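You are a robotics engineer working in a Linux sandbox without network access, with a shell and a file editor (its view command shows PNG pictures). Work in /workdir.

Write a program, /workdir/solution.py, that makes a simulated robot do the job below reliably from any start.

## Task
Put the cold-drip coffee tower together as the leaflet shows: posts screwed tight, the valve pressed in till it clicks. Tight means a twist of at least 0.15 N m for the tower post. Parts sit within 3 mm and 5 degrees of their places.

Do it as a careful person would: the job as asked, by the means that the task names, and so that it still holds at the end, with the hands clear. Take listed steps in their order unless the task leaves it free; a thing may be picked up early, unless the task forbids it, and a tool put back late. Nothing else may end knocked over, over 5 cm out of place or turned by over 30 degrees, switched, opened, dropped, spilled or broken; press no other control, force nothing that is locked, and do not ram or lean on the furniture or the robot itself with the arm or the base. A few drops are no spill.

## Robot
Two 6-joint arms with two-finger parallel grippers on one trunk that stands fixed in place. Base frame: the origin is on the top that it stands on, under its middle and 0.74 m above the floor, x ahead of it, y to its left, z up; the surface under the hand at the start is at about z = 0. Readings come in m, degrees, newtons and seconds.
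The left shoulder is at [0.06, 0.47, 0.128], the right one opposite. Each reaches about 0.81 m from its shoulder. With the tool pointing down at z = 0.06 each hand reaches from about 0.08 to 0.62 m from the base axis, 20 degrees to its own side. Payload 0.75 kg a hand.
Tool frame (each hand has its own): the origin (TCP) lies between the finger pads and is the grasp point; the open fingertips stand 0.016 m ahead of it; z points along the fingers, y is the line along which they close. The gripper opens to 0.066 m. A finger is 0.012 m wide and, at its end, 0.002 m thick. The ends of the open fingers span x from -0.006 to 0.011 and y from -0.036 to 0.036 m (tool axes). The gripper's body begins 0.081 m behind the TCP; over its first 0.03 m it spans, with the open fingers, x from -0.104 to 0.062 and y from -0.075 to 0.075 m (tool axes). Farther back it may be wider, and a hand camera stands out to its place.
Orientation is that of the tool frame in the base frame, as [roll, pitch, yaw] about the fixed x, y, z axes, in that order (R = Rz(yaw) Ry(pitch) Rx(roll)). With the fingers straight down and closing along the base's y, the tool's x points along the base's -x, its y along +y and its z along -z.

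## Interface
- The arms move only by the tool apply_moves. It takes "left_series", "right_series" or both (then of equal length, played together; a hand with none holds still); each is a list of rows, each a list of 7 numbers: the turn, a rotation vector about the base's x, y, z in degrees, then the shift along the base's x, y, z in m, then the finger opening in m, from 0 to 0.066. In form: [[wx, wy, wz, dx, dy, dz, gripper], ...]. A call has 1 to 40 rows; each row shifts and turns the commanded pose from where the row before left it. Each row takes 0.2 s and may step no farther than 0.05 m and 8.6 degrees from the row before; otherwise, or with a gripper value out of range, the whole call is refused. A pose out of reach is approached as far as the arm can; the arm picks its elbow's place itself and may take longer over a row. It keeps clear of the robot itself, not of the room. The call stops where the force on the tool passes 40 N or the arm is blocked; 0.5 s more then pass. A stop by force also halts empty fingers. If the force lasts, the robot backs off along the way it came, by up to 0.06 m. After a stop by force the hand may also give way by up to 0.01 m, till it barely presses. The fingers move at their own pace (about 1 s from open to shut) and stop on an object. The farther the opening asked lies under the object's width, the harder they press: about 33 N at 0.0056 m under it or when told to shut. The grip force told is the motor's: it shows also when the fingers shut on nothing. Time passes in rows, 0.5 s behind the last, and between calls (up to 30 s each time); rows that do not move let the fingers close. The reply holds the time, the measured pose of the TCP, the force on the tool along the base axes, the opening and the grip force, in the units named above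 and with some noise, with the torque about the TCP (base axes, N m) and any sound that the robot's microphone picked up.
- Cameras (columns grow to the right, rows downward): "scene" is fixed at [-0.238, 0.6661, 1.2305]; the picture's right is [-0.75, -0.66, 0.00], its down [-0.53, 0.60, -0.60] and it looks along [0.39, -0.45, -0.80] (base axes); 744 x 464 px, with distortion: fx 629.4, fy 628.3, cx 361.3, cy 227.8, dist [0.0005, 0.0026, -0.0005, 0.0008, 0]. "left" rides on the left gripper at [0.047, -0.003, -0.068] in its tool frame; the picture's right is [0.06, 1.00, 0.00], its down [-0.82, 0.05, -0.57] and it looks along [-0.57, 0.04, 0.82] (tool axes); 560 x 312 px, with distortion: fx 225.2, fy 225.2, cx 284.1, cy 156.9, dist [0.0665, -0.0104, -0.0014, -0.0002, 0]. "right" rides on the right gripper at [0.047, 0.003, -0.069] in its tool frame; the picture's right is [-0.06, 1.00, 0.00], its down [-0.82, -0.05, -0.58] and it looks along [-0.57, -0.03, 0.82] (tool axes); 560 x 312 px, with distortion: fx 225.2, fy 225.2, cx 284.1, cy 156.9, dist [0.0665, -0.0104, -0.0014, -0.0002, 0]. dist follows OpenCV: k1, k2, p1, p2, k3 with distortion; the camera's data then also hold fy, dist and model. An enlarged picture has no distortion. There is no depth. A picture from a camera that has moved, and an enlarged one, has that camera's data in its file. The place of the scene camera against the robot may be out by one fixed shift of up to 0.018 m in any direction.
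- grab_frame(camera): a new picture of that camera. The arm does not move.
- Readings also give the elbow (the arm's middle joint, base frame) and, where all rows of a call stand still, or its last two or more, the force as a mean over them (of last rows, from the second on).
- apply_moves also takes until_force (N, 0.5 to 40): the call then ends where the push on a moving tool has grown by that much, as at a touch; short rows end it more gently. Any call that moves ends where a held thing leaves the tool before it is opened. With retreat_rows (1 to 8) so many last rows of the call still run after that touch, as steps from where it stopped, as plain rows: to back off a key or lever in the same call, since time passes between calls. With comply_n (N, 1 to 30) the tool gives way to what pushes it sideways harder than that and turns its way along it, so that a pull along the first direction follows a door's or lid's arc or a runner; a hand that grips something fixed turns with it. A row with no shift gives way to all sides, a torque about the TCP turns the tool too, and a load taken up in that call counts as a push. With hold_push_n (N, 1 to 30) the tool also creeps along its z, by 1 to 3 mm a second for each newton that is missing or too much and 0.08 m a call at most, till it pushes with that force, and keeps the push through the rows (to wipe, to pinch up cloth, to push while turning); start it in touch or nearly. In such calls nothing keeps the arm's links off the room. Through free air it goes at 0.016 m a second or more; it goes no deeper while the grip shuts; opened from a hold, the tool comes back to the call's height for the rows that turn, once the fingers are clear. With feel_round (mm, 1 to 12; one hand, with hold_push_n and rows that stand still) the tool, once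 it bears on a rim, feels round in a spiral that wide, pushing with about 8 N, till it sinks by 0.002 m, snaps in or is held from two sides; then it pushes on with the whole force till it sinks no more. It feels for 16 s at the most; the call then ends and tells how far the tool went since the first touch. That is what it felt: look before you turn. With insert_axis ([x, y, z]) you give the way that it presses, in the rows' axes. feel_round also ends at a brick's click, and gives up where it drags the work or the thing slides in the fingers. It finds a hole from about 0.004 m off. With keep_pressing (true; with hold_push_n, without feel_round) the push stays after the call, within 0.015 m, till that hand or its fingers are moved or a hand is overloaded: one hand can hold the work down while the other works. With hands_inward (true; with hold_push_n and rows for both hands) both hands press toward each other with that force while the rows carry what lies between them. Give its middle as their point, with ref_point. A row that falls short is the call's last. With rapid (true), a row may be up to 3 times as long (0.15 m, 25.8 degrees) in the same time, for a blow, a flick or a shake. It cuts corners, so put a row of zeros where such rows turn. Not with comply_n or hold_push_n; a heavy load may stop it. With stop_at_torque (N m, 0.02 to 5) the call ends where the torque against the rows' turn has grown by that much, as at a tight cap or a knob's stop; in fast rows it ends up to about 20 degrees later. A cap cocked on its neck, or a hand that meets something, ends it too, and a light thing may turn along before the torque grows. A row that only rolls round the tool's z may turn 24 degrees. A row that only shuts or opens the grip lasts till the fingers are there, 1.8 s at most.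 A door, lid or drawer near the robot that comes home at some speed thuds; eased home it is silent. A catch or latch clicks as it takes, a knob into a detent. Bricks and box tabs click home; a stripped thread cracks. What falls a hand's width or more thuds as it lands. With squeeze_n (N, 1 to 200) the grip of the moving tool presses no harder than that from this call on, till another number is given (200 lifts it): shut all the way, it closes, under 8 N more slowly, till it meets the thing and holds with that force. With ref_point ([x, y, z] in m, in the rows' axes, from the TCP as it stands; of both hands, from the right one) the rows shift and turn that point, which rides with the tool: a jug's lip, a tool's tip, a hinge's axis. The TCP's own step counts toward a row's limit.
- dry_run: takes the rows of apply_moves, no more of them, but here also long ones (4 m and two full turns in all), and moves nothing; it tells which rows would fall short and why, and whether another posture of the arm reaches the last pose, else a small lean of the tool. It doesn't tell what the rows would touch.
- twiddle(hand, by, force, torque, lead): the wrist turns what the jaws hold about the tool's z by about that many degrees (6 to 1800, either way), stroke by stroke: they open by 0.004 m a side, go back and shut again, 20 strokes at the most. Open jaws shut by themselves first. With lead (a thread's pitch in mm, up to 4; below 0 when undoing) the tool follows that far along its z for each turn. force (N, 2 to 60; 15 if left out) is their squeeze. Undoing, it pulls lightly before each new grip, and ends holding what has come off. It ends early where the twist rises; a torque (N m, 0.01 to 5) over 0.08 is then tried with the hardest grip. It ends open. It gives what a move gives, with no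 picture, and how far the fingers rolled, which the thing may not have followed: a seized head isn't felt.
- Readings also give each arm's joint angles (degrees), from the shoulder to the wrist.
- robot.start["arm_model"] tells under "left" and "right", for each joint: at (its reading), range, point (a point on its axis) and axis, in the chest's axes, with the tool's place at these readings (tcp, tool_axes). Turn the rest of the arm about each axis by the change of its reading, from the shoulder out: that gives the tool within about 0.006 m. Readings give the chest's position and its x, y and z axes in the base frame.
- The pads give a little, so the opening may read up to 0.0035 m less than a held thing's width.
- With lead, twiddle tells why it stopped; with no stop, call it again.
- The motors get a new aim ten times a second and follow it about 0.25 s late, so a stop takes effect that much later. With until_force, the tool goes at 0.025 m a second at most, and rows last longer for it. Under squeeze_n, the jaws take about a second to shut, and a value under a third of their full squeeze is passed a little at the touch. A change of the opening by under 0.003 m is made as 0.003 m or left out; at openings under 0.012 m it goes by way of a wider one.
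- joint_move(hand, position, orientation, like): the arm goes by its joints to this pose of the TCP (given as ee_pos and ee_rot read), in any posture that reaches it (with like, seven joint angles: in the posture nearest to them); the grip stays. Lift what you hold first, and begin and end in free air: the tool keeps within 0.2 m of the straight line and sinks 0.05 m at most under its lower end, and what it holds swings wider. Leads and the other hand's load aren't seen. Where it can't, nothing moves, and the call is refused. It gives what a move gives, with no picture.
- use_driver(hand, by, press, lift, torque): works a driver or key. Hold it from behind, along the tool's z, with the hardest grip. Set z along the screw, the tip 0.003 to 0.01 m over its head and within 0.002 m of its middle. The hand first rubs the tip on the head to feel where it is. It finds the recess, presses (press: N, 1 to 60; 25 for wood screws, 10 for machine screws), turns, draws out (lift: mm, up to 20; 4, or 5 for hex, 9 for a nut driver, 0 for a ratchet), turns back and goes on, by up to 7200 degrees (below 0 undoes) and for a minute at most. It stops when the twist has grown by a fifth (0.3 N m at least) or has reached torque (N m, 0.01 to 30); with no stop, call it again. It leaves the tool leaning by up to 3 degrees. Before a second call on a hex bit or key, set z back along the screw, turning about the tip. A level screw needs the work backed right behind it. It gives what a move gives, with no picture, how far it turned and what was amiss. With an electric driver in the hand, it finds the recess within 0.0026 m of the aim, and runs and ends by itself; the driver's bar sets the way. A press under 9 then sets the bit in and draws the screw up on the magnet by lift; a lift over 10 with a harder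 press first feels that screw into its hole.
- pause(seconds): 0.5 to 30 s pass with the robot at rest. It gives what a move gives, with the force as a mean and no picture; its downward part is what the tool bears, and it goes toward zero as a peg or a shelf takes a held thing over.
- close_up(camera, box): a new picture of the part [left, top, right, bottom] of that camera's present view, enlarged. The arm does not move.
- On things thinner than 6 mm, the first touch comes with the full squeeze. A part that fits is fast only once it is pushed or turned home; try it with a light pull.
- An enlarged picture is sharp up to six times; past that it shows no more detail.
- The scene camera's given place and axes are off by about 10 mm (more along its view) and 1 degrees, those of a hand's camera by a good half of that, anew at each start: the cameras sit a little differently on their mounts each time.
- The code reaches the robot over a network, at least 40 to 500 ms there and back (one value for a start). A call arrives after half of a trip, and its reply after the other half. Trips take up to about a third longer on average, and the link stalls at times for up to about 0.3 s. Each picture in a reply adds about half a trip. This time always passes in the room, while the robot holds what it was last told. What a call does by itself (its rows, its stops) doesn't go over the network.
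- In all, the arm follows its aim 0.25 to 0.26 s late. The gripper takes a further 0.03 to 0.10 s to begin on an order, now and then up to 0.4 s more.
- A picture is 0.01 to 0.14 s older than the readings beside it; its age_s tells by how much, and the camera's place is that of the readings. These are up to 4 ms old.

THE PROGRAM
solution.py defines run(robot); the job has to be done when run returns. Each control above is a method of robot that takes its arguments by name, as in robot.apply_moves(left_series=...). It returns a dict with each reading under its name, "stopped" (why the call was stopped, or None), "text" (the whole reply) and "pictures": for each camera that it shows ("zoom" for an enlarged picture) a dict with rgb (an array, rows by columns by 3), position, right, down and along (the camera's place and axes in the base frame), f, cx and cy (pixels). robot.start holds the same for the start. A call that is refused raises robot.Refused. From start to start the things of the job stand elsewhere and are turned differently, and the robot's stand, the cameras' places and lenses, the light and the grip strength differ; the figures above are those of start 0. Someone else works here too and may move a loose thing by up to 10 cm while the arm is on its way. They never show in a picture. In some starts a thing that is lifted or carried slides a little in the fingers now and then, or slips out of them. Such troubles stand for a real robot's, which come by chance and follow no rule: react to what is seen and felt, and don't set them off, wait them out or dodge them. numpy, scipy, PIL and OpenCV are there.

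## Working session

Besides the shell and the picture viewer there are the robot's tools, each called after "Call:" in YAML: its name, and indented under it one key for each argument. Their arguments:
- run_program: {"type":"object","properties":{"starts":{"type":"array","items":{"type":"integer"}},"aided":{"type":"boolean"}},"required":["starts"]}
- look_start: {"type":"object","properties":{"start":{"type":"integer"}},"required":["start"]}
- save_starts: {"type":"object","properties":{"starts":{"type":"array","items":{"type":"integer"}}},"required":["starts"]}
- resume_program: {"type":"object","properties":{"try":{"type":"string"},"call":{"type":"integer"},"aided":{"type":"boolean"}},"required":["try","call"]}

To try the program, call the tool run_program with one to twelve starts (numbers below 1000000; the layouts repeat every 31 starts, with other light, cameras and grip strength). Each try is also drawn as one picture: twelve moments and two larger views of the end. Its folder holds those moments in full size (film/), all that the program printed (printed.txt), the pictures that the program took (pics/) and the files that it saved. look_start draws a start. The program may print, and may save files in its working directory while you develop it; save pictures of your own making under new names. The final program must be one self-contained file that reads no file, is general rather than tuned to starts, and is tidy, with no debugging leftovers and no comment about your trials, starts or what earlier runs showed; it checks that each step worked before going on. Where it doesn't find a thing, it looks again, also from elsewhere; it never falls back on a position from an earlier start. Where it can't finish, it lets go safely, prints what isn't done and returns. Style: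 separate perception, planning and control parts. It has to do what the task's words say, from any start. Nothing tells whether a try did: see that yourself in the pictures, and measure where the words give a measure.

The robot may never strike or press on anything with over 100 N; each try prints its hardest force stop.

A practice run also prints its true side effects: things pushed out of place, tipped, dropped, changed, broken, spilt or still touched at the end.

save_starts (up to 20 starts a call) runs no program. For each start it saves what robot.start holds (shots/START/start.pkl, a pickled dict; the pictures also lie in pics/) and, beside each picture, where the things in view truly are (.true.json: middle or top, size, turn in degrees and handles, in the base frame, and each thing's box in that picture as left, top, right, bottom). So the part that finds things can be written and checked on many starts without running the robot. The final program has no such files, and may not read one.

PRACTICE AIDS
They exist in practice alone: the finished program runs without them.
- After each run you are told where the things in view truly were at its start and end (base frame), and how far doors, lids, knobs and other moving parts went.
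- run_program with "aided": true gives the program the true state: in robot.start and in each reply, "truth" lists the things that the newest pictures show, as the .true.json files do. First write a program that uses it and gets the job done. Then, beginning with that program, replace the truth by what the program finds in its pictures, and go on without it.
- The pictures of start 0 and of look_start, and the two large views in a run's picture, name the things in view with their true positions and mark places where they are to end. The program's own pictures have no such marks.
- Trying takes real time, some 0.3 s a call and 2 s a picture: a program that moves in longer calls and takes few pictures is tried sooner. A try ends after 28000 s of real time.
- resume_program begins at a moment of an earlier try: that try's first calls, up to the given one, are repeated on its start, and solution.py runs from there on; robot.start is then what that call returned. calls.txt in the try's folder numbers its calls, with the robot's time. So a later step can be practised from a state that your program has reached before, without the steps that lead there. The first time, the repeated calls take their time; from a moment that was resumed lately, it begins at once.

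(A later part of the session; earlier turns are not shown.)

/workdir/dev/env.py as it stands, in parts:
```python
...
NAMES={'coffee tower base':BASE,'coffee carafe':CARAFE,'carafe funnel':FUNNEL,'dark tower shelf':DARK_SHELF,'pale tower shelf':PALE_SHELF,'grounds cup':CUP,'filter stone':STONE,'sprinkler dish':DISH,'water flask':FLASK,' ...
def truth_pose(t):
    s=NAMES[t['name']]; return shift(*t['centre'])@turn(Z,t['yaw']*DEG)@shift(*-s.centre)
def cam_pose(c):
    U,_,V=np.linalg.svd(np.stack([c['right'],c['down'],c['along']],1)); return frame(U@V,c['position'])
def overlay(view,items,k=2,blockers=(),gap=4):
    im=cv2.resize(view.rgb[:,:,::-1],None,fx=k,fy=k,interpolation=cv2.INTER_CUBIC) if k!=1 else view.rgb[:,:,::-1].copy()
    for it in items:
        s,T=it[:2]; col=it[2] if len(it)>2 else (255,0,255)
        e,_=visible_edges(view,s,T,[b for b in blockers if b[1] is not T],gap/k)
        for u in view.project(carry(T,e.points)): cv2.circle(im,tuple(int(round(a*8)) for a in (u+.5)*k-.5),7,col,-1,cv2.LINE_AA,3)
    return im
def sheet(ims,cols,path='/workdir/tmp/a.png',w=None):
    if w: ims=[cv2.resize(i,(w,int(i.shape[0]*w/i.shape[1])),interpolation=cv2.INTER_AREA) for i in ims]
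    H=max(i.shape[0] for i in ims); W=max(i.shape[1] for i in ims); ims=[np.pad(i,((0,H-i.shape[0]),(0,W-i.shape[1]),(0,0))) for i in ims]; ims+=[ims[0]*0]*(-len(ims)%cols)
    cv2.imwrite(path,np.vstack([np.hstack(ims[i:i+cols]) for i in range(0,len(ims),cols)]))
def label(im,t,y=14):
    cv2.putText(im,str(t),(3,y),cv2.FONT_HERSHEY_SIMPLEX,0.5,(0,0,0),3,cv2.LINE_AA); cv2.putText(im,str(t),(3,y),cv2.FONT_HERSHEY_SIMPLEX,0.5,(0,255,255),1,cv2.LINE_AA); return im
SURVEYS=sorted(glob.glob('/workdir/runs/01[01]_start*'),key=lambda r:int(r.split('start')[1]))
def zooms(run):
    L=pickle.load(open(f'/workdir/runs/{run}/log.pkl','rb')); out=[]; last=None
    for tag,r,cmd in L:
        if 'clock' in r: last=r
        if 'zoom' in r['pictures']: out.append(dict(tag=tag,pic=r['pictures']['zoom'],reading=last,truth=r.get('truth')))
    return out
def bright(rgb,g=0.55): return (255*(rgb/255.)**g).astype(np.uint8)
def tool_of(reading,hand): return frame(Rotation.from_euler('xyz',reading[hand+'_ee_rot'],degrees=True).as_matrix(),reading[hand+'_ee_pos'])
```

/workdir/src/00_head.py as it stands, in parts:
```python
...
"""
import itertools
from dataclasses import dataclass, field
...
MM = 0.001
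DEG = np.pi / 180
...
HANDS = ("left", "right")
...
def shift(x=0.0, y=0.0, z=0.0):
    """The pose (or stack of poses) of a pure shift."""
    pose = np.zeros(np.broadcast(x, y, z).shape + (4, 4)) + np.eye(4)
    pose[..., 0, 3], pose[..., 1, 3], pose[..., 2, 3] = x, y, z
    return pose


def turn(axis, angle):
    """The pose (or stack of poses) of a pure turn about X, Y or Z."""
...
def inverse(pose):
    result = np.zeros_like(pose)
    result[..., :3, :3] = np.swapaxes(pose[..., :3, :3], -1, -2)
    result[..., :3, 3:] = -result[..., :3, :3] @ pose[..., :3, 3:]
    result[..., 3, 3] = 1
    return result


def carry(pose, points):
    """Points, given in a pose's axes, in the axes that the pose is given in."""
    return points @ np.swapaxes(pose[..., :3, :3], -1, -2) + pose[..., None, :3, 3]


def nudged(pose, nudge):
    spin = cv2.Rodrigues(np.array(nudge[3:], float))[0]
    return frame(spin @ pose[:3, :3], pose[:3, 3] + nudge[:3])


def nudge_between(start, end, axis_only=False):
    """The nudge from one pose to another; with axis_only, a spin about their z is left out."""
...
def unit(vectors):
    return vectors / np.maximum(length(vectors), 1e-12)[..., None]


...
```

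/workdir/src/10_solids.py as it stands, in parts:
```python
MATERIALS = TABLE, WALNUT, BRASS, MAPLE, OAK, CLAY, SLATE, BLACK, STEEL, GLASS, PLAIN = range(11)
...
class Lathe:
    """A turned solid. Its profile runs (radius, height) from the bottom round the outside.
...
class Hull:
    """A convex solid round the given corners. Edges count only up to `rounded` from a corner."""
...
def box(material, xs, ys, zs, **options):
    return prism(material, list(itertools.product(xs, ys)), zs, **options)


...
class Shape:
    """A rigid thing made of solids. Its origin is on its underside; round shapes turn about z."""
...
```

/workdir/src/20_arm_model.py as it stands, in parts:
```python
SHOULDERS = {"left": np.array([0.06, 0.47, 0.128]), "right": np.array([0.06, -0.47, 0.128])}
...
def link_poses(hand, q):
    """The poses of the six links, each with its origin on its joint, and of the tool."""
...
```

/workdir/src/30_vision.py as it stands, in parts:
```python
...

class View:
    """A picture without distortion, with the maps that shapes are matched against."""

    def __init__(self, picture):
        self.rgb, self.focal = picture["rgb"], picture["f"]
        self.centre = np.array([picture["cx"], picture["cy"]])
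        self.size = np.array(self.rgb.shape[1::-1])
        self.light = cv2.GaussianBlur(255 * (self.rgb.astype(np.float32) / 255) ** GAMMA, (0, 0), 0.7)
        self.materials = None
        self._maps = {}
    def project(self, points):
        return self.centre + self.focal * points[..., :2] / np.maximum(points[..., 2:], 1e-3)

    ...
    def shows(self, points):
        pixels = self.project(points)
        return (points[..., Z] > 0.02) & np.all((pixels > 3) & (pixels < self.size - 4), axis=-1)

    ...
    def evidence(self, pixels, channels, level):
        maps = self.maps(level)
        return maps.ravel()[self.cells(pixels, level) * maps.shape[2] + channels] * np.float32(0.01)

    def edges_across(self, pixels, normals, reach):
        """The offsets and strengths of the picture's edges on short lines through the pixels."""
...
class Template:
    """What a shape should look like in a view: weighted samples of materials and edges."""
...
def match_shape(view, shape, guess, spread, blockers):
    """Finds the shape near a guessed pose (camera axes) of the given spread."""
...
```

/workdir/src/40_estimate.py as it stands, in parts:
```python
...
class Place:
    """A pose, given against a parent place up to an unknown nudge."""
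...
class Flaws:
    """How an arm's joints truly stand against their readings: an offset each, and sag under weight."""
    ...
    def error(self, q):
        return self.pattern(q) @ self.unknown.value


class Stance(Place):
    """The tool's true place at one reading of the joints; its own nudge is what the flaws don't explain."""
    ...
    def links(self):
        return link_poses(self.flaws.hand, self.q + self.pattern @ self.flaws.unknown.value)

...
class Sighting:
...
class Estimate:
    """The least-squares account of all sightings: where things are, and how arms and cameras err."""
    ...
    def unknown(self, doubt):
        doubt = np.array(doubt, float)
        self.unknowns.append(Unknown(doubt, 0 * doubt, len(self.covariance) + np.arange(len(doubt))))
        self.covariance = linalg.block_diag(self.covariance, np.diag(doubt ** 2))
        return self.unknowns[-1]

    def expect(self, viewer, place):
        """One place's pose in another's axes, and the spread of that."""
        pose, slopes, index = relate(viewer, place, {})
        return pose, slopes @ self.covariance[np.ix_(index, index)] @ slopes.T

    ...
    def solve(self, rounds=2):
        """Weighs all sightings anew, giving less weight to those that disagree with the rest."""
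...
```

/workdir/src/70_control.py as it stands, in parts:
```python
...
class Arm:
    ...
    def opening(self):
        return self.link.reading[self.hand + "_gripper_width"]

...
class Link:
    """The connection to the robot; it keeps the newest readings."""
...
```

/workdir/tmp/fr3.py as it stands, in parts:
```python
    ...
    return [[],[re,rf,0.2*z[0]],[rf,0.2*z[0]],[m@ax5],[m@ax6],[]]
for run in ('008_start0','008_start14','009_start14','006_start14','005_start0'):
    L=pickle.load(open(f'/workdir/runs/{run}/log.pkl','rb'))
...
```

View /workdir/tmp/a.png

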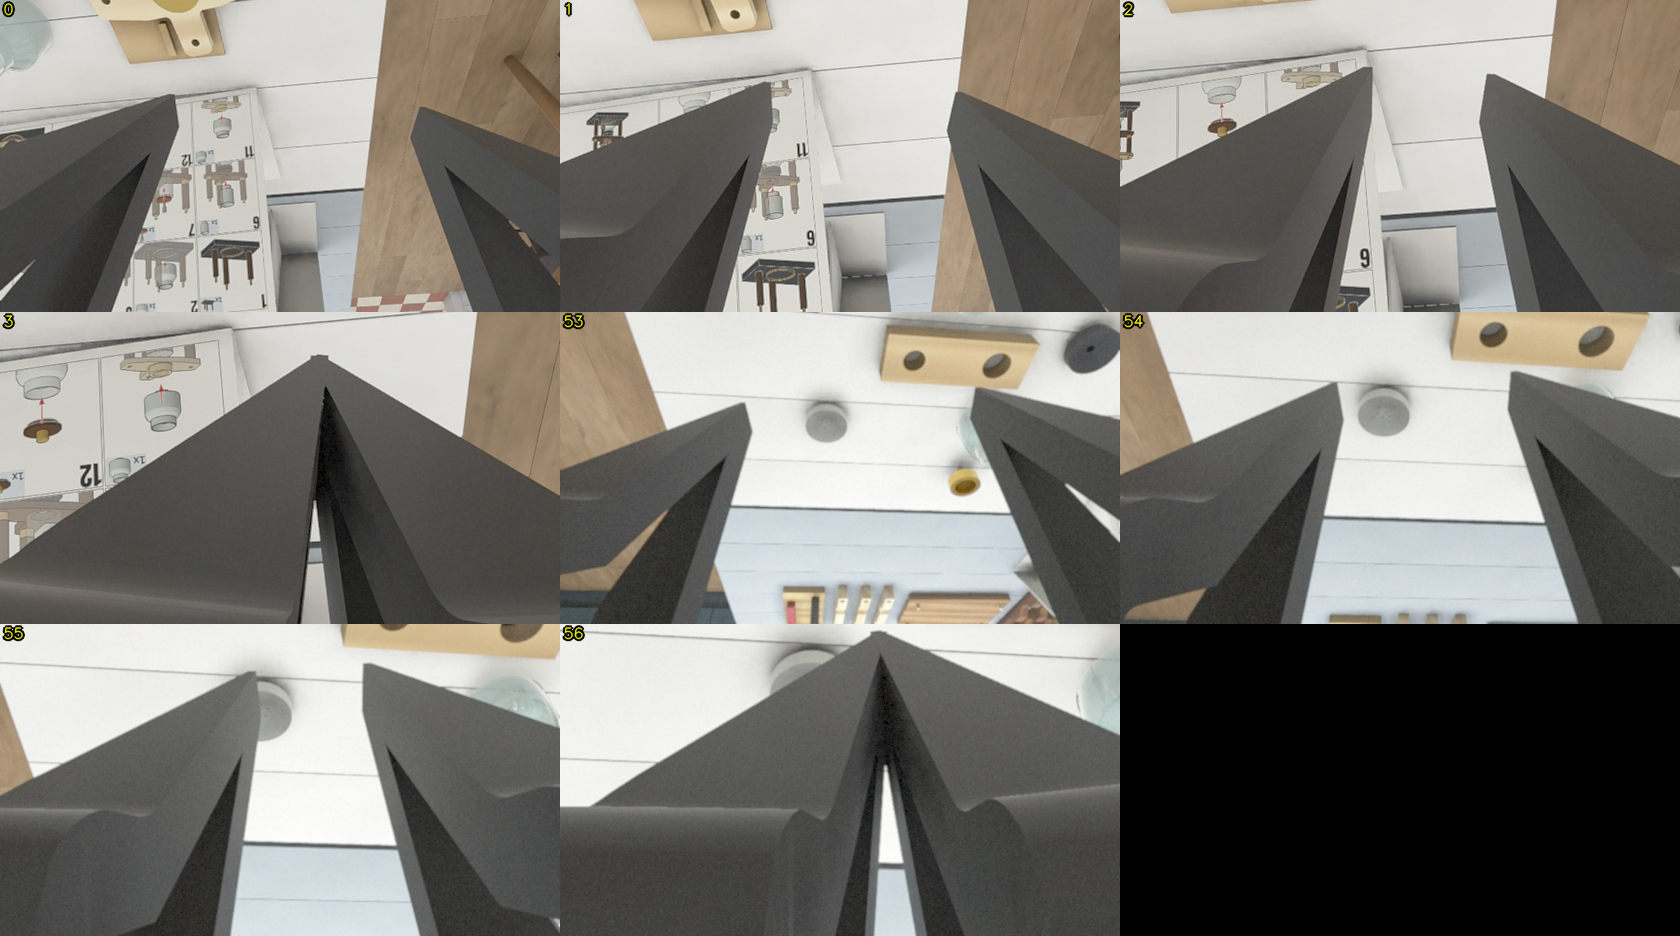

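```bash
cd /workdir && cat > dev/fitfinger.py <<'E'
exec(open('/workdir/dev/env.py').read())
from scipy.optimize import least_squares
obs=[]; cams=[]
z=zooms('006_start14')
for h,idx in (('left',(0,1,2,3)),('right',(53,54,55,56))):
    a=z[idx[0]]; cams.append(inverse(tool_of(a['reading'],h))@cam_pose(a['pic']))
    for i in idx: obs.append((len(cams)-1,View(z[i]['pic']),z[i]['reading'][h+'_gripper_width']))
for r in SURVEYS:
    d=pickle.load(open(r+'/log.pkl','rb'))
    for h in HANDS:
        L=[l for l in d['log'] if l['camera']==h]; a=L[0]
        cams.append(inverse(tool_of(a['reading'],h))@cam_pose(a['pic']))
        obs.append((len(cams)-1,View(dict(a['pic'],rgb=np.max([l['pic']['rgb'] for l in L],0))),0.066))
# params mm: tip far x, tip thickness, near root (x,yout), far root (x,yin), gap
p0=np.array([-6,2,32,24,-27,3,0.])
def lines(p,w,s):
    g=w/2/MM+p[6]
    L=np.array([[(6,g+p[1],16),(p[2],g+p[3],-55)],[(6,g,16),(p[0],g,16)],[(p[0],g,16),(p[4],g+p[5],-55)]])*[1,s,1]*MM
    return L
TS=[np.linspace(.1,.7,16),np.linspace(.15,.85,5),np.linspace(.04,.7,16)]
def pts(p,w):
    P=[];Q=[]
    for s in (-1,1):
        for k,(a,b) in enumerate(lines(p,w,s)):
            if w<0.005 and k>0: continue
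            P.append(a+TS[k][:,None]*(b-a)); Q.append(P[-1]+1e-4*(b-a))
    return np.vstack(P),np.vstack(Q)
x=np.concatenate([p0,np.zeros(6*len(cams))])
def cam(x,c): return nudged(cams[c],x[7+6*c:13+6*c]*np.array([MM]*3+[DEG]*3))
# coarse: tips from dark mask
for c in range(len(cams)):
    v=[o for o in obs if o[0]==c][0][1]; dark=(v.rgb.max(2)<75); lab,n=ndimage.label(ndimage.binary_opening(dark,iterations=1)); tips=[]
    for s,col in ((-1,60),(1,500)):
        ys=np.flatnonzero(dark[:,col]); ids=lab[ys,col]; ids=ids[ids>0]; m=lab==np.bincount(ids).argmax(); yy,xx=np.nonzero(m); k=np.argmax(-s*xx-1.5*yy); tips.append([xx[k],yy[k]])
    f=lambda t: np.concatenate([(v.project(carry(inverse(nudged(cams[c],np.r_[t*MM,0,0,0])),np.array([[6,-33,16],[6,33,16]])*MM))-tips).ravel(),t/20])
    x[7+6*c:10+6*c]=least_squares(f,np.zeros(3)).x
for reach in (14,10,6,4,3,2):
    M=[]
    for c,v,w in obs:
        T=inverse(cam(x,c)); P,Q=pts(x,w); u=v.project(carry(T,P)); t=unit(v.project(carry(T,Q))-u); n=t[:,::-1]*[1,-1]
        o,s=v.edges_across(u,n,reach); k=s.argmax(1); i=np.arange(len(u)); ok=v.shows(carry(T,P))&(s[i,k]>12)
        M.append((u+o[i,k][:,None]*n,n,ok))
    def f(x):
        R=[x[7:]/np.tile([5,5,5,.6,.6,.6],len(cams))*0.5]
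        for (c,v,w),(u,n,ok) in zip(obs,M): R.append((np.sum((v.project(carry(inverse(cam(x,c)),pts(x,w)[0]))-u)*n,1))[ok])
        return np.concatenate(R)
    s=least_squares(f,x,loss='soft_l1',f_scale=.4,max_nfev=12); x=s.x; print(reach,x[:7],np.median(abs(s.fun)))
C=x[7:].reshape(-1,6); print(C); print(C.mean(0),C.std(0))
ims=[]
for c,v,w in obs[:4]+obs[4:8:2]+obs[8:14]:
    im=bright(v.rgb[:,:,::-1]).copy()
    for u in v.project(carry(inverse(cam(x,c)),pts(x,w)[0])): cv2.circle(im,tuple(int(round(a*8)) for a in u),9,(255,0,255),-1,cv2.LINE_AA,3)
    ims.append(im)
sheet(ims,3)
E
time python3 dev/fitfinger.py
```

```text
14 [ -3.05   2.04  26.39  24.23 -29.09   7.08  -0.35] 0.277626195478801
10 [ -4.08   1.31  22.64  26.44 -29.31   7.15  -0.12] 0.09218622467955719
6 [ -4.53  -0.02  21.73  28.4  -29.13   6.91  -0.03] 0.08276007567218459
4 [ -4.73  -0.69  20.41  29.42 -30.32   7.03  -0.07] 0.08012745994227685
3 [ -4.73  -0.67  20.34  29.41 -30.34   7.01  -0.06] 0.08164804006808889
2 [ -4.74  -0.69  20.29  29.55 -30.3    7.    -0.08] 0.08035605246909444
[[-18.51 -11.19   5.45  -0.43   3.32  -1.21]
 [ -1.75  -3.33  -8.38   0.15   0.09   0.51]
 [ -3.54   5.56   2.68   0.06  -0.83  -0.02]
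 [-10.95  -2.5    8.11   0.36  -0.29  -0.31]
 [ -7.74   5.11  -4.74  -0.09  -0.05   0.58]
 [ -2.75   5.18   5.78  -0.22   0.4   -0.08]
 [  1.23  -0.13   2.28  -0.25   0.2   -0.2 ]
 [  0.67  -2.61 -10.29   0.49   0.48  -0.1 ]
 [ -4.97  -5.98   7.42  -0.13   0.34  -0.28]
 [ -5.83   2.59   3.67  -0.24  -0.56   0.04]
 [ -2.09   0.26 -14.54  -0.63   0.4   -0.4 ]
 [ -0.01  -6.6   -3.75   0.15  -0.19   0.01]
 [ -3.33   0.39  -7.44  -0.12  -0.42   0.14]
 [ -8.15  -3.73   5.02   0.5   -0.29   0.13]
 [  0.43  -4.27  -6.08  -0.    -0.15  -0.46]
 [  0.37   1.    -6.13  -0.12  -0.2    0.33]
 [ -9.07  -6.49   5.59  -0.31  -0.22  -0.67]
 [ -2.45   2.65   4.24   0.31  -0.06   0.42]
 [ -8.18  -4.32   9.09   0.13  -0.62  -0.3 ]
 [  1.7    2.3    2.25  -0.01   0.01   0.16]]
[-4.25 -1.3   0.01 -0.02  0.07 -0.09] [4.93 4.42 6.8  0.29 0.82 0.41]
real	0m21.015s
user	0m26.475s
sys	0m0.425s
```

View /workdir/tmp/a.png

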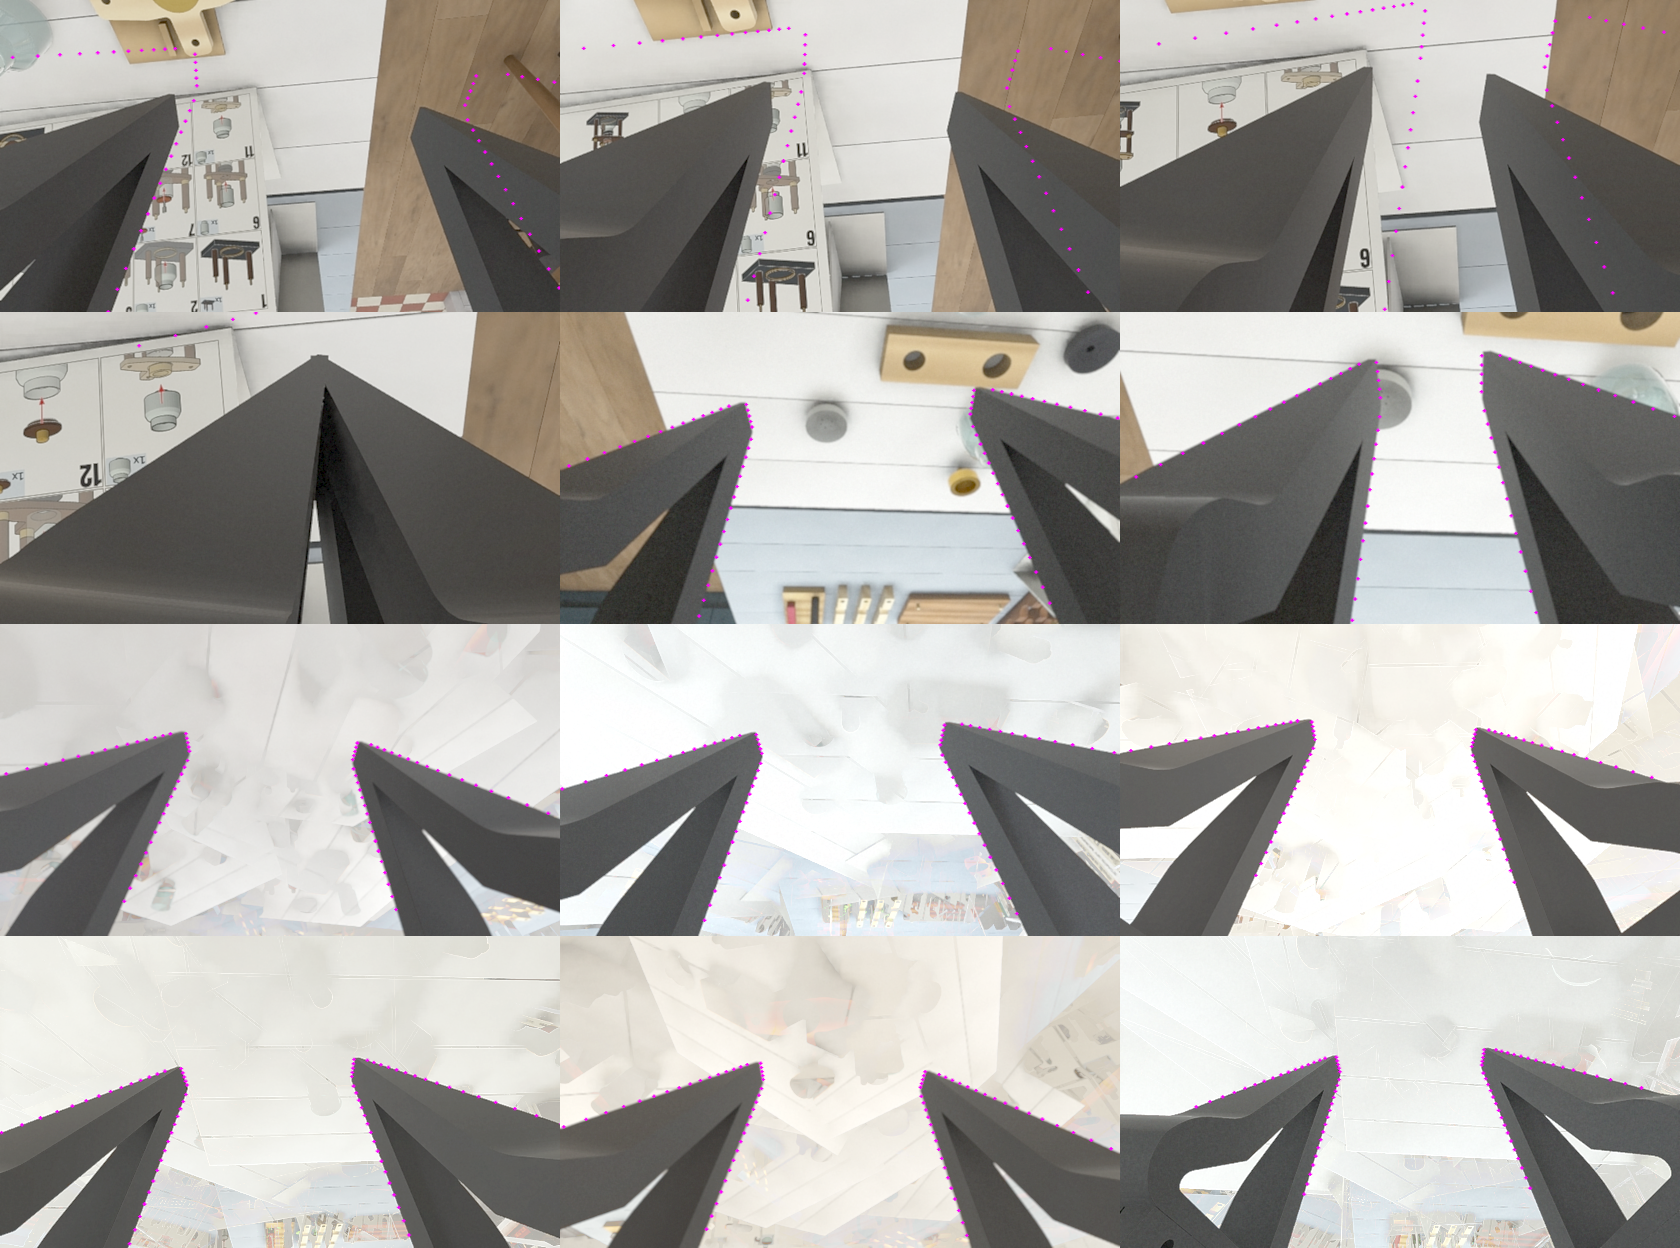

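```bash
cd /workdir && python3 - <<'E'
s=open('dev/fitfinger.py').read()
s=s.replace("    f=lambda t:","    if c==0: tips=[[174,96],[420,107]]\n    f=lambda t:")
s=s.replace("(6,g+p[1],16)","(8,g+p[1],16)").replace("(6,g,16)","(8,g,16)").replace("[[6,-33,16],[6,33,16]]","[[8,-33,16],[8,33,16]]").replace("p0=np.array([-6,2,32,24,-27,3,0.])","p0=np.array([-3,0,27,26,-27,3,0.])")
s=s.replace("if w<0.005 and k>0: continue","if w<0.005 and k==1: continue")
s=s.replace("ok=v.shows(carry(T,P))&(s[i,k]>12)","ok=v.shows(carry(T,P))&(s[i,k]>12)&((w>0.005)|(reach<5))")
open('dev/fitfinger.py','w').write(s)
E
time python3 dev/fitfinger.py | sed -n '1,8p;27p'
```

```text
14 [ -2.1    1.37  23.98  27.08 -26.62   6.54  -0.4 ] 0.1777924927908348
10 [ -2.01   1.7   21.98  32.46 -27.86   7.06  -0.05] 0.06115137440816454
6 [ -1.94   1.92  21.84  33.25 -27.97   7.18  -0.09] 0.056924682559333306
4 [ -2.02   1.65  21.64  33.63 -28.14   7.23  -0.1 ] 0.05899231329991741
3 [ -2.     1.72  21.78  33.26 -28.05   7.19  -0.09] 0.057438039147862566
2 [ -1.99   1.75  21.66  33.66 -28.11   7.23  -0.09] 0.05785005163365904
[[  2.6   -3.34   0.    -0.7    0.22  -0.11]
 [  1.08  -3.16  -8.15   0.21   0.04   0.6 ]
[-0.68 -0.88 -0.27 -0.02 -0.02 -0.01] [3.87 3.65 6.67 0.32 0.34 0.28]
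real	0m17.362s
user	0m21.368s
sys	0m0.487s
```

```bash
cd /workdir && python3 - <<'E'
s=open('src/30_vision.py').read()
s=s.replace('''class View:
''','''def mosaic(pictures):
    """One picture made of several close-ups that a camera took from the same place."""
    focal = max(picture["f"] for picture in pictures)
    scales = [focal / picture["f"] for picture in pictures]
    starts = np.array([-scale * np.array([p["cx"], p["cy"]]) for scale, p in zip(scales, pictures)])
    ends = starts + [scale * (np.array(p["rgb"].shape[1::-1]) - 1) for scale, p in zip(scales, pictures)]
    origin = starts.min(axis=0)
    width, height = (ends.max(axis=0) - origin).astype(int)
    rgb = np.zeros((height, width, 3), np.uint8)
    for picture, scale, start in zip(pictures, scales, starts):
        cv2.warpAffine(picture["rgb"], np.column_stack([scale * np.eye(2), start - origin]), (width, height), rgb,
                       cv2.INTER_CUBIC, cv2.BORDER_TRANSPARENT)
    return dict(pictures[0], rgb=rgb, f=focal, cx=-origin[0], cy=-origin[1])


class View:
''')
open('src/30_vision.py','w').write(s)
E
cat > src/22_robot_shapes.py <<'E'


@functools.lru_cache(maxsize=64)
def finger_ends(opening):
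    """The front parts of both fingers, in the tool's axes, at an opening given in millimetres."""
    corners = np.array([(8, 0, 16), (8, 1.75, 16), (-2, 0, 16), (-2, 1.75, 16),
                        (18.8, 2, -40), (18.8, 26.9, -40), (-22.6, 5.7, -40), (-22.6, 26.9, -40)])
    return Shape("fingers", [Hull(BLACK, (corners + [0, opening / 2, 0]) * [1, side, 1]) for side in (1, -1)])


@functools.lru_cache(maxsize=64)
def hand_body(opening):
    """The rest of the gripper: the fingers' roots, their rail, the cameras and the motor."""
    near = opening / 2
    root = [(x, near + y, z) for x, z in ((19, -39), (32, -52), (32, -66), (20, -81), (-22, -39), (-29, -60), (-22, -81))
            for y in (3, 27 if z > -40 else 34)]
    return Shape("gripper", [
        *(Hull(BLACK, np.array(root) * [1, side, 1]) for side in (1, -1)),
        box(BLACK, (-29, 29), (-75, 75), (-108, -81)),
        box(BLACK, (-28, 28), (-25, 25), (-150, -108)),
        box(BLACK, (-105, -28), (-32, 32), (-135, -85)),
        box(BLACK, (28, 64), (-12, 12), (-95, -66))])
E
sed -i 's/^import itertools/import functools\nimport itertools/' src/00_head.py
cat > dev/boot.py <<'E'
exec(open('/workdir/dev/env.py').read())
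out={}
for r in SURVEYS:
    d=pickle.load(open(r+'/log.pkl','rb')); t0=time.time()
    pic=mosaic([l['pic'] for l in d['log'] if l['tag']=='tile']); v=View(pic); v.materials=np.full((64**3,len(MATERIALS)),76,np.uint8)
    C=cam_pose(pic); T=[(NAMES[t['name']],truth_pose(t),t) for t in d['start']['truth'] if t['name'] in NAMES]
    up=[x for x in T if x[2]['tilt']==0]
    # coarse: common image shift
    tot=0
    S=np.stack(np.meshgrid(np.arange(-70,71,2),np.arange(-70,71,2)),-1).reshape(-1,2)
    for s,P,t in up:
        P=inverse(C)@P; tm=Template(v,s,P,[]); u=v.project(carry(P,tm.points))
        tot=tot+v.evidence(u[None]+S[:,None],tm.channels,1)@tm.weights
    sh=S[np.argmax(tot)]; C=C@turn(Y,-sh[0]/v.focal)@turn(X,sh[1]/v.focal)
    E=Estimate(); cam=Place(None,C,E.unknown([.012]*3+[.8*DEG]*3)); res=[]
    pl=[Place(None,P,E.unknown([.4*MM]*3+[.1*DEG,.1*DEG,.4*DEG])) for s,P,t in up]
    for k in range(2):
      E.sightings=[]; 
      for (s,P,t),p in zip(up,pl):
        g,sp=E.expect(cam,p)
        if k==0: sp=np.diag([4*MM,4*MM,10*MM,.01,.01,.01])**2
        else: sp=sp+np.diag([1*MM,1*MM,3*MM,.01,.01,.01])**2
        m=match_shape(v,s,g,sp,[(a,inverse(cam.pose)@b) for a,b,_ in up if b is not P])
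        if m and m.support>.4: E.sightings.append(Sighting(cam,p,m,s.round)); E.sightings[-1].s=s
      E.solve(4)
    print(r[-8:],v.size,sh,nudge_between(cam_pose(pic),cam.pose)/[MM,MM,MM,DEG,DEG,DEG],round(time.time()-t0,1),' '.join(f'{x.s.name[:5]}:{x.match.support:.2f}/{x.misfit:.0f}' for x in E.sightings))
    out[r]=dict(cam=cam.pose,things=[(s.name,p.pose) for (s,_,_),p in zip(up,pl)])
    cv2.imwrite(f'/workdir/tmp/m{r.split("start")[1]}.png',overlay(v,[(s,inverse(cam.pose)@p.pose) for (s,_,_),p in zip(up,pl)],1))
pickle.dump(out,open('/workdir/tmp/boot.pkl','wb'))
E
time python3 dev/boot.py
```

```text
1_start0 [1461 1107] [20 -8] [-8.4   7.4  -3.28  0.08  0.12  1.31] 2.7 base:0.75/3 caraf:0.77/19 funne:0.81/1 dark :0.63/1 cup:0.71/1 filte:0.96/4 sprin:0.99/0 flask:0.69/4 lid:0.77/6 post:0.92/1 post:0.94/2 post:0.97/2 valve:0.95/0
1_start2 [1166  908] [  0 -12] [-12.91   0.26  10.03   0.77  -0.13   0.16] 1.9 base:0.82/2 caraf:0.84/4 funne:0.80/2 cup:0.78/46 filte:0.96/9 sprin:0.96/1 lid:0.86/1 post:0.90/1 post:0.90/2 post:0.92/3 valve:0.96/2
0_start4 [1466  794] [  4 -10] [ 0.21 -7.69 -3.97  0.49  0.14  0.29] 2.5 base:0.70/2 caraf:0.83/1 pale :0.55/138 cup:0.76/231 filte:0.91/11 sprin:0.94/2 flask:0.76/4 lid:0.90/1 post:0.90/6 post:0.91/5 post:0.92/26 valve:0.96/153
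1_start5 [1235  907] [-22 -20] [ 5.85 -5.5  -9.99  0.05  1.44 -0.31] 2.1 base:0.73/2 caraf:0.81/6 funne:0.82/4 dark :0.43/4 pale :0.87/0 cup:0.67/4 filte:0.94/13 sprin:0.98/1 lid:0.74/1 post:0.92/4 post:0.91/3 post:0.94/4
1_start6 [1197  907] [2 2] [  2.75 -18.86  -8.91  -0.14   0.51   0.45] 2.3 base:0.77/2 caraf:0.84/5 funne:0.78/1 dark :0.96/2 cup:0.75/4 filte:0.96/11 sprin:0.94/1 flask:0.74/2 lid:0.91/3 post:0.92/3 post:0.90/12 valve:0.91/3
1_start8 [1457 1289] [-14  -6] [ 3.42 -1.69 -9.66 -0.11  0.56 -0.68] 2.7 base:0.89/8 caraf:0.77/8 funne:0.88/3 pale :0.92/1 cup:0.71/4 filte:0.94/12 sprin:0.96/1 flask:0.69/2 lid:0.71/4 post:0.92/1 post:0.94/4 post:0.94/4 valve:0.94/5
_start10 [1403  908] [ 20 -18] [-10.45   0.54  -5.47  -0.32   0.62   0.73] 2.5 base:0.88/7 caraf:0.83/2 funne:0.84/4 dark :0.96/1 cup:0.77/2 filte:0.97/6 sprin:0.94/0 flask:0.79/4 lid:0.88/15 post:0.93/2 post:0.90/1 post:0.88/2 valve:0.97/3
_start11 [1323  906] [16 14] [-3.96 25.28  7.49 -0.33 -1.32 -0.13] 2.2 base:0.78/1 caraf:0.43/3 dark :0.97/1 cup:0.82/1 filte:0.67/18 sprin:0.95/0 lid:0.52/3 post:0.91/1 post:0.92/9 post:0.94/3
_start16 [1456 1131] [ 0 -4] [ 4.51  0.32 -6.36 -0.16  0.66  0.44] 2.4 base:0.86/7 caraf:0.73/7 funne:0.81/1 pale :0.93/1 cup:0.68/4 filte:0.95/10 sprin:0.92/1 lid:0.75/9 post:0.90/2 post:0.91/2 post:0.97/4 valve:0.92/3
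real	0m22.917s
user	0m27.698s
sys	0m2.940s
```

View /workdir/tmp/m4.png

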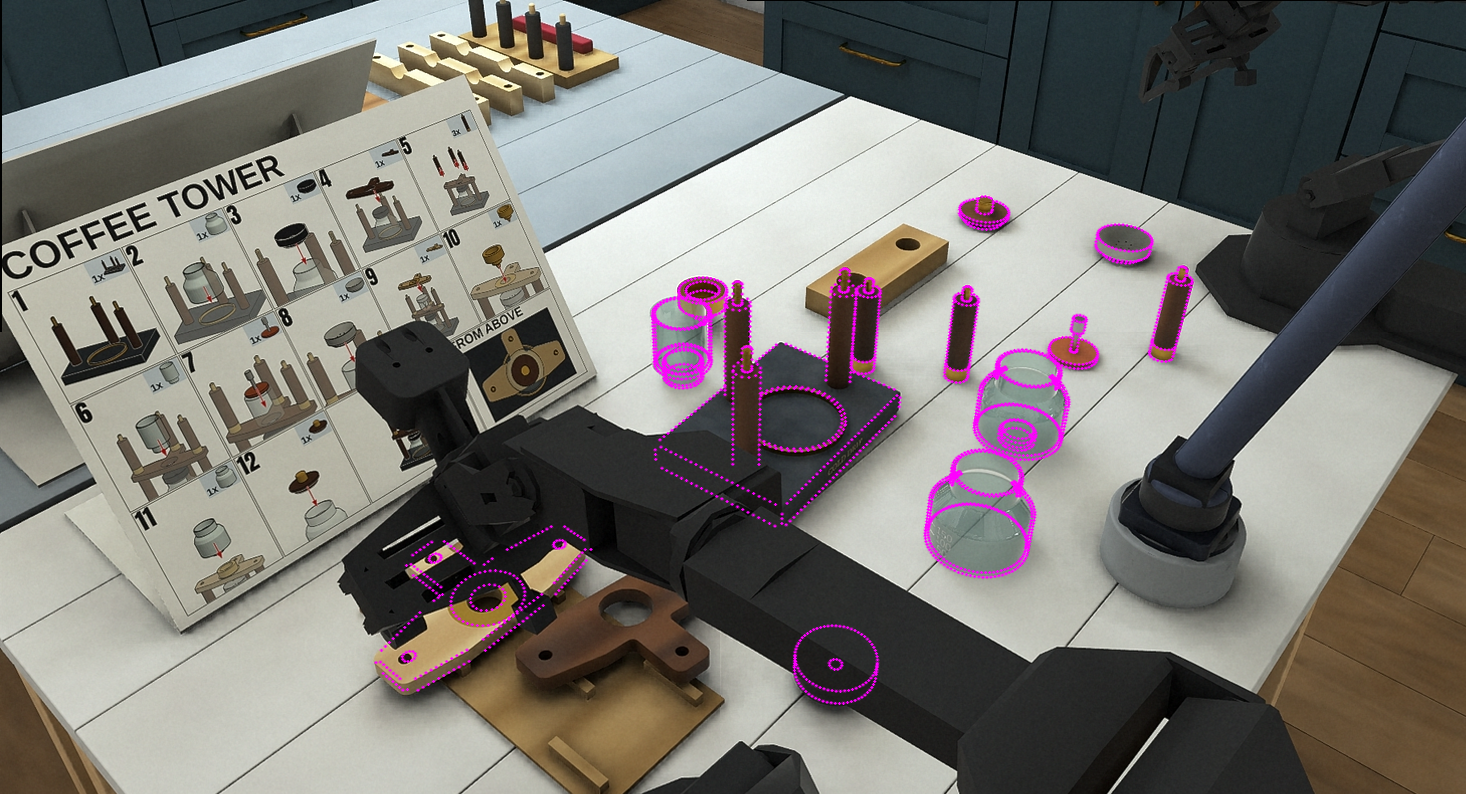

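```bash
cd /workdir && cat >> src/22_robot_shapes.py <<'E'


# The links behind the gripper, each in the axes that `link_poses` gives it.
LINKS = [
    Shape("turret", [Lathe(BLACK, [(0, -128), (66, -128), (66, -55), (50, -45), (50, 20), (0, 20)])]),
    Shape("upper arm", [box(BLACK, (-22, 22), (-55, 55), (-20, 70)), box(BLACK, (-12, 12), (-22, 22), (70, 235)),
                        box(BLACK, (-22, 78), (-55, 55), (235, 322))]),
    Shape("forearm", [box(BLACK, (-18, 60), (-55, 55), (-20, 20)), box(BLACK, (60, 200), (-24, 24), (-24, 20))]),
    Shape("wrist motors", [box(BLACK, (-100, 15), (-38, 38), (-20, 20))]),
    Shape("wrist", [box(BLACK, (-18, 70), (-28, 28), (-18, 55))])]
ARM_FOOT = Shape("arm foot", [Lathe(BLACK, [(0, 0), (108, 0), (108, 12), (0, 12)]),
                              box(BLACK, (-200, -50), (-55, 55), (0, 55))])
TRUNK = Shape("trunk", [Lathe(PLAIN, [(0, 0), (52, 0), (52, 35), (42, 40), (42, 75), (22, 95), (22, 900), (0, 900)])])


def arm_shapes(links, opening):
    """An arm's shapes with their poses."""
    millimetres = round(opening / MM, 1)
    return [*zip(LINKS, links), (hand_body(millimetres), links[-1]), (finger_ends(millimetres), links[-1])]


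FIXTURES = [(TRUNK, np.eye(4)), *((ARM_FOOT, shift(x, y)) for x, y, _ in SHOULDERS.values())]
E
cat > dev/boot2.py <<'E'
exec(open('/workdir/dev/env.py').read())
boot=pickle.load(open('/workdir/tmp/boot.pkl','rb')); out={}
class R: pass
def joints(reading,h):
    l=Link.__new__(Link); l.reading=reading; return l.joints(h)
for r in SURVEYS:
    d=pickle.load(open(r+'/log.pkl','rb')); t0=time.time()
    E=Estimate(); flat=np.full((64**3,len(MATERIALS)),76,np.uint8)
    TR=[t for t in d['log'][-1]['truth'] if t['name'] in NAMES]
    T=[(NAMES[t['name']],truth_pose(t),t) for t in d['start']['truth'] if t['name'] in NAMES]
    up=[x for x in T if x[2]['tilt']==0]
    pl=[Place(None,P,E.unknown([.5*MM,.5*MM,.3*MM]+[.1*DEG,.1*DEG,.4*DEG])) for s,P,t in up]
    views=[]
    pic=mosaic([l['pic'] for l in d['log'] if l['tag']=='tile']); v=View(pic); v.materials=flat
    sc=Place(None,boot[r]['cam'],E.unknown([.003]*3+[.2*DEG]*3)); views.append(('scene',v,sc,d['log'][0]['reading']))
    fl={h:Flaws(h,E.unknown(Flaws.DOUBT)) for h in HANDS}; mount={}
    for l in d['log']:
        h=l['camera']
        if h=='scene': continue
        if h not in mount: mount[h]=(inverse(tool_of(l['reading'],h))@cam_pose(l['pic']),E.unknown([4.5*MM,4.5*MM,7*MM]+[.5*DEG]*3))
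        st=Stance(fl[h],joints(l['reading'],h),E.unknown(Stance.DOUBT)); v=View(l['pic']); v.materials=flat
        views.append((h,v,Place(st,*mount[h]),l['reading']))
    def blockers(h,cam,rd):
        B=list(FIXTURES)+[(s,p.pose) for (s,_,_),p in zip(up,pl)]+[(s,P) for s,P,t in T if t['tilt']]
        for g in HANDS:
            q=joints(rd,g); L=link_poses(g,q+fl[g].error(q))
            if g==h: L[-1]=cam.parent.pose; B+=[(Shape('x',hand_body(66.).solids[:2]),L[-1]),(finger_ends(66.),L[-1])]
            else: B+=arm_shapes(L,.066)
        Ci=inverse(cam.pose); return [(s,Ci@P) for s,P in B]
    # fingers
    for h in HANDS:
        vs=[x for x in views if x[0]==h]; v=View(dict(f=vs[0][1].focal,cx=vs[0][1].centre[0],cy=vs[0][1].centre[1],rgb=np.max([x[1].rgb for x in vs],0))); v.materials=flat; cam=vs[0][2]
        g,sp=E.expect(cam,cam.parent); m=match_shape(v,finger_ends(66.),g,sp,[(Shape('x',hand_body(66.).solids[:2]),g)])
        s=Sighting(cam,cam.parent,m,False); s.s=finger_ends(66.); ok=E.add(s,60); print(h,'fingers',round(m.support,2),round(s.misfit,1),mount[h][1].value/[MM,MM,MM,DEG,DEG,DEG])
    order=[views[0]]+[x for x in views[1:] if True][::-1]
    for h,v,cam,rd in order:
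        for (s,P,t),p in sorted(zip(up,pl),key=lambda a:-a[0][0].radius):
            g,sp=E.expect(cam,p)
            if not v.shows(carry(g,s.centre[None]))[0]: continue
            B=[b for b in blockers(h,cam,rd) if not(b[0] is s and np.allclose(b[1],g,atol=1e-6))]
            m=match_shape(v,s,g,sp+np.diag([.5*MM]*3+[.3*DEG]*3)**2,B)
            if m and m.support>.55 and m.share>.4:
                x=Sighting(cam,p,m,s.round); x.s=s; x.h=h
                if not E.add(x,80): print('  rej',h,s.name,round(x.misfit))
        E.solve(1)
    E.solve(3)
    print(r[-8:],round(time.time()-t0,1),len(E.sightings),'misfit pct',np.percentile([x.misfit for x in E.sightings],[50,75,90,97]))
    for h in HANDS:
        N=np.array([x[2].parent.unknown.value for x in views if x[0]==h])/[MM,MM,MM,DEG,DEG,DEG]
        print('  ',h,fl[h].unknown.value/DEG,'stance rms',np.sqrt((N**2).mean(0)))
    out[r]=dict(views=[(h,cam.pose,[(s.name,P) for s,P in blockers(h,cam,rd)]) for h,v,cam,rd in views],things=[(s.name,p.pose) for (s,_,_),p in zip(up,pl)],
       sights=[([i for i,w in enumerate(views) if w[2] is x.camera][0],x.s.name,inverse(x.camera.pose)@x.place.pose,x.misfit,x.match.support) for x in E.sightings])
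    n=r.split("start")[1]
    sheet([overlay(v,blockers(h,cam,rd),1,blockers(h,cam,rd),5) for h,v,cam,rd in views[1:13]],3,f'/workdir/tmp/h{n}.png')
    h,v,cam,rd=views[0]; cv2.imwrite(f'/workdir/tmp/m{n}.png',overlay(v,blockers(h,cam,rd),1,blockers(h,cam,rd),5))
pickle.dump(out,open('/workdir/tmp/boot2.pkl','wb'))
E
time python3 dev/boot2.py
```

```text
left fingers 0.84 4.0 [-0.72  5.36  1.96 -0.02 -0.73 -0.11]
right fingers 0.72 5.7 [-8.54 -1.8   6.74  0.45 -0.07  0.12]
1_start0 3.1 110 misfit pct [ 2.64  4.56  7.34 13.12]
   left [-0.43  0.72 -0.66  2.05  0.89 -2.05 -0.4   0.01  1.42] stance rms [0.1  0.21 0.16 0.04 0.06 0.07]
   right [ 0.81 -0.34  0.22 -0.35 -1.44  0.75  0.3  -0.64 -1.42] stance rms [0.42 0.51 0.25 0.1  0.13 0.1 ]
left fingers 0.71 3.8 [-5.27  4.4  -6.98 -0.24  0.21  0.13]
right fingers 0.86 3.0 [ 0.28  4.82  5.61 -0.29  0.27 -0.33]
1_start2 2.5 98 misfit pct [1.95 3.39 5.06 8.81]
   left [ 0.35  0.64 -0.39  1.14  1.37 -0.95 -0.41  0.65 -0.61] stance rms [0.26 0.32 0.14 0.09 0.12 0.05]
   right [-0.31 -0.5   0.19  2.1  -0.47  1.16  0.24 -0.39  0.56] stance rms [0.31 0.33 0.2  0.1  0.08 0.07]
left fingers 0.84 1.3 [ 4.02  0.12  3.33 -0.18  0.18 -0.07]
right fingers 0.76 5.7 [  4.18  -2.93 -12.58   0.38   0.32  -0.17]
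0_start4 3.5 106 misfit pct [ 2.78  4.91  8.14 11.86]
   left [-0.95 -0.31 -0.27  1.83 -0.6   0.98  0.41 -0.06  0.49] stance rms [0.28 0.34 0.18 0.1  0.11 0.05]
   right [-0.35  0.29  0.06  0.18  0.66 -3.    0.11 -0.09 -1.18] stance rms [0.21 0.56 0.23 0.13 0.09 0.07]
left fingers 0.86 3.0 [-1.99 -5.42  6.83  0.09  0.28  0.05]
right fingers 0.82 3.7 [-3.3   3.57  2.18 -0.12 -0.42  0.61]
1_start5 2.7 102 misfit pct [ 2.47  5.54  8.79 18.75]
   left [ 0.74 -1.57  0.71 -4.13 -1.4  -4.04  1.35 -0.81 -0.92] stance rms [0.37 0.36 0.34 0.14 0.09 0.09]
   right [ 0.86 -1.67  1.38  1.44 -3.82  1.05  1.45 -0.72 -1.74] stance rms [0.64 0.85 0.32 0.1  0.16 0.13]
left fingers 0.61 8.4 [  0.93   1.07 -17.15  -0.47   0.51  -0.03]
right fingers 0.82 3.6 [ 3.15 -6.6  -4.91  0.14 -0.3   0.07]
1_start6 2.8 110 misfit pct [ 3.11  4.97  9.5  15.5 ]
   left [-1.45 -0.2   0.67  3.12 -1.7  -2.27  0.13 -0.07 -2.19] stance rms [0.29 0.34 0.11 0.07 0.06 0.05]
   right [-0.2   0.72 -0.34 -1.66  1.67 -0.78 -0.62  0.35  2.09] stance rms [0.53 0.78 0.26 0.14 0.17 0.09]
left fingers 0.69 3.4 [ -1.04  -0.52 -10.25  -0.18  -0.09  -0.46]
right fingers 0.62 7.8 [-6.93 -3.73  3.04  0.01  0.85  0.58]
1_start8 3.0 105 misfit pct [ 2.49  4.23  6.05 11.32]
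   left [ 0.7  -1.03  0.78 -2.71 -0.54  2.28  0.89 -0.8  -4.02] stance rms [0.39 0.57 0.19 0.18 0.13 0.07]
   right [-0.63 -1.13  0.9   0.85 -1.16 -1.08  0.31  0.24 -0.53] stance rms [0.28 0.21 0.19 0.09 0.08 0.09]
left fingers 0.78 3.0 [ 3.68 -3.76 -7.29  0.2  -0.24 -0.17]
right fingers 0.78 1.8 [ 3.21  0.74 -6.34 -0.22 -0.17  0.17]
_start10 3.7 123 misfit pct [2.45 4.09 5.9  8.03]
   left [ 0.12 -1.17  1.07 -1.19 -0.97 -0.42  0.77 -0.73 -0.7 ] stance rms [0.16 0.31 0.23 0.16 0.08 0.05]
   right [ 0.32  0.05 -0.11 -1.67  0.67  3.26 -0.59 -0.81 -0.32] stance rms [0.3  0.39 0.36 0.19 0.15 0.07]
left fingers 0.73 3.9 [-6.43 -5.45  3.41 -0.12 -0.01  0.07]
right fingers 0.86 0.9 [ 0.52  2.25  3.79  0.15 -0.09  0.2 ]
_start11 2.8 108 misfit pct [2.22 3.3  5.61 9.45]
   left [ 0.42 -0.87  0.97 -1.58 -0.81  1.75  0.88 -0.11  0.08] stance rms [0.21 0.18 0.12 0.05 0.06 0.05]
   right [ 0.67 -0.45  0.26  0.09 -1.36 -0.38  0.68 -0.73 -0.97] stance rms [0.52 0.42 0.15 0.17 0.07 0.08]
left fingers 0.85 5.3 [-5.25 -4.08  8.04  0.22 -0.58 -0.13]
right fingers 0.85 1.5 [ 4.76  1.98  2.16 -0.1  -0.08 -0.03]
_start16 2.9 95 misfit pct [ 2.72  5.46  9.05 13.37]
   left [-0.9  -0.38  0.67  0.94 -1.86  3.73  0.55 -0.12 -2.07] stance rms [0.5  0.3  0.13 0.1  0.12 0.06]
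   right [-1.69 -0.81  0.25  4.74  0.13 -3.64  0.93  0.12  0.83] stance rms [0.79 0.45 0.22 0.1  0.11 0.11]
real	0m40.330s
user	0m54.506s
sys	0m0.564s
```

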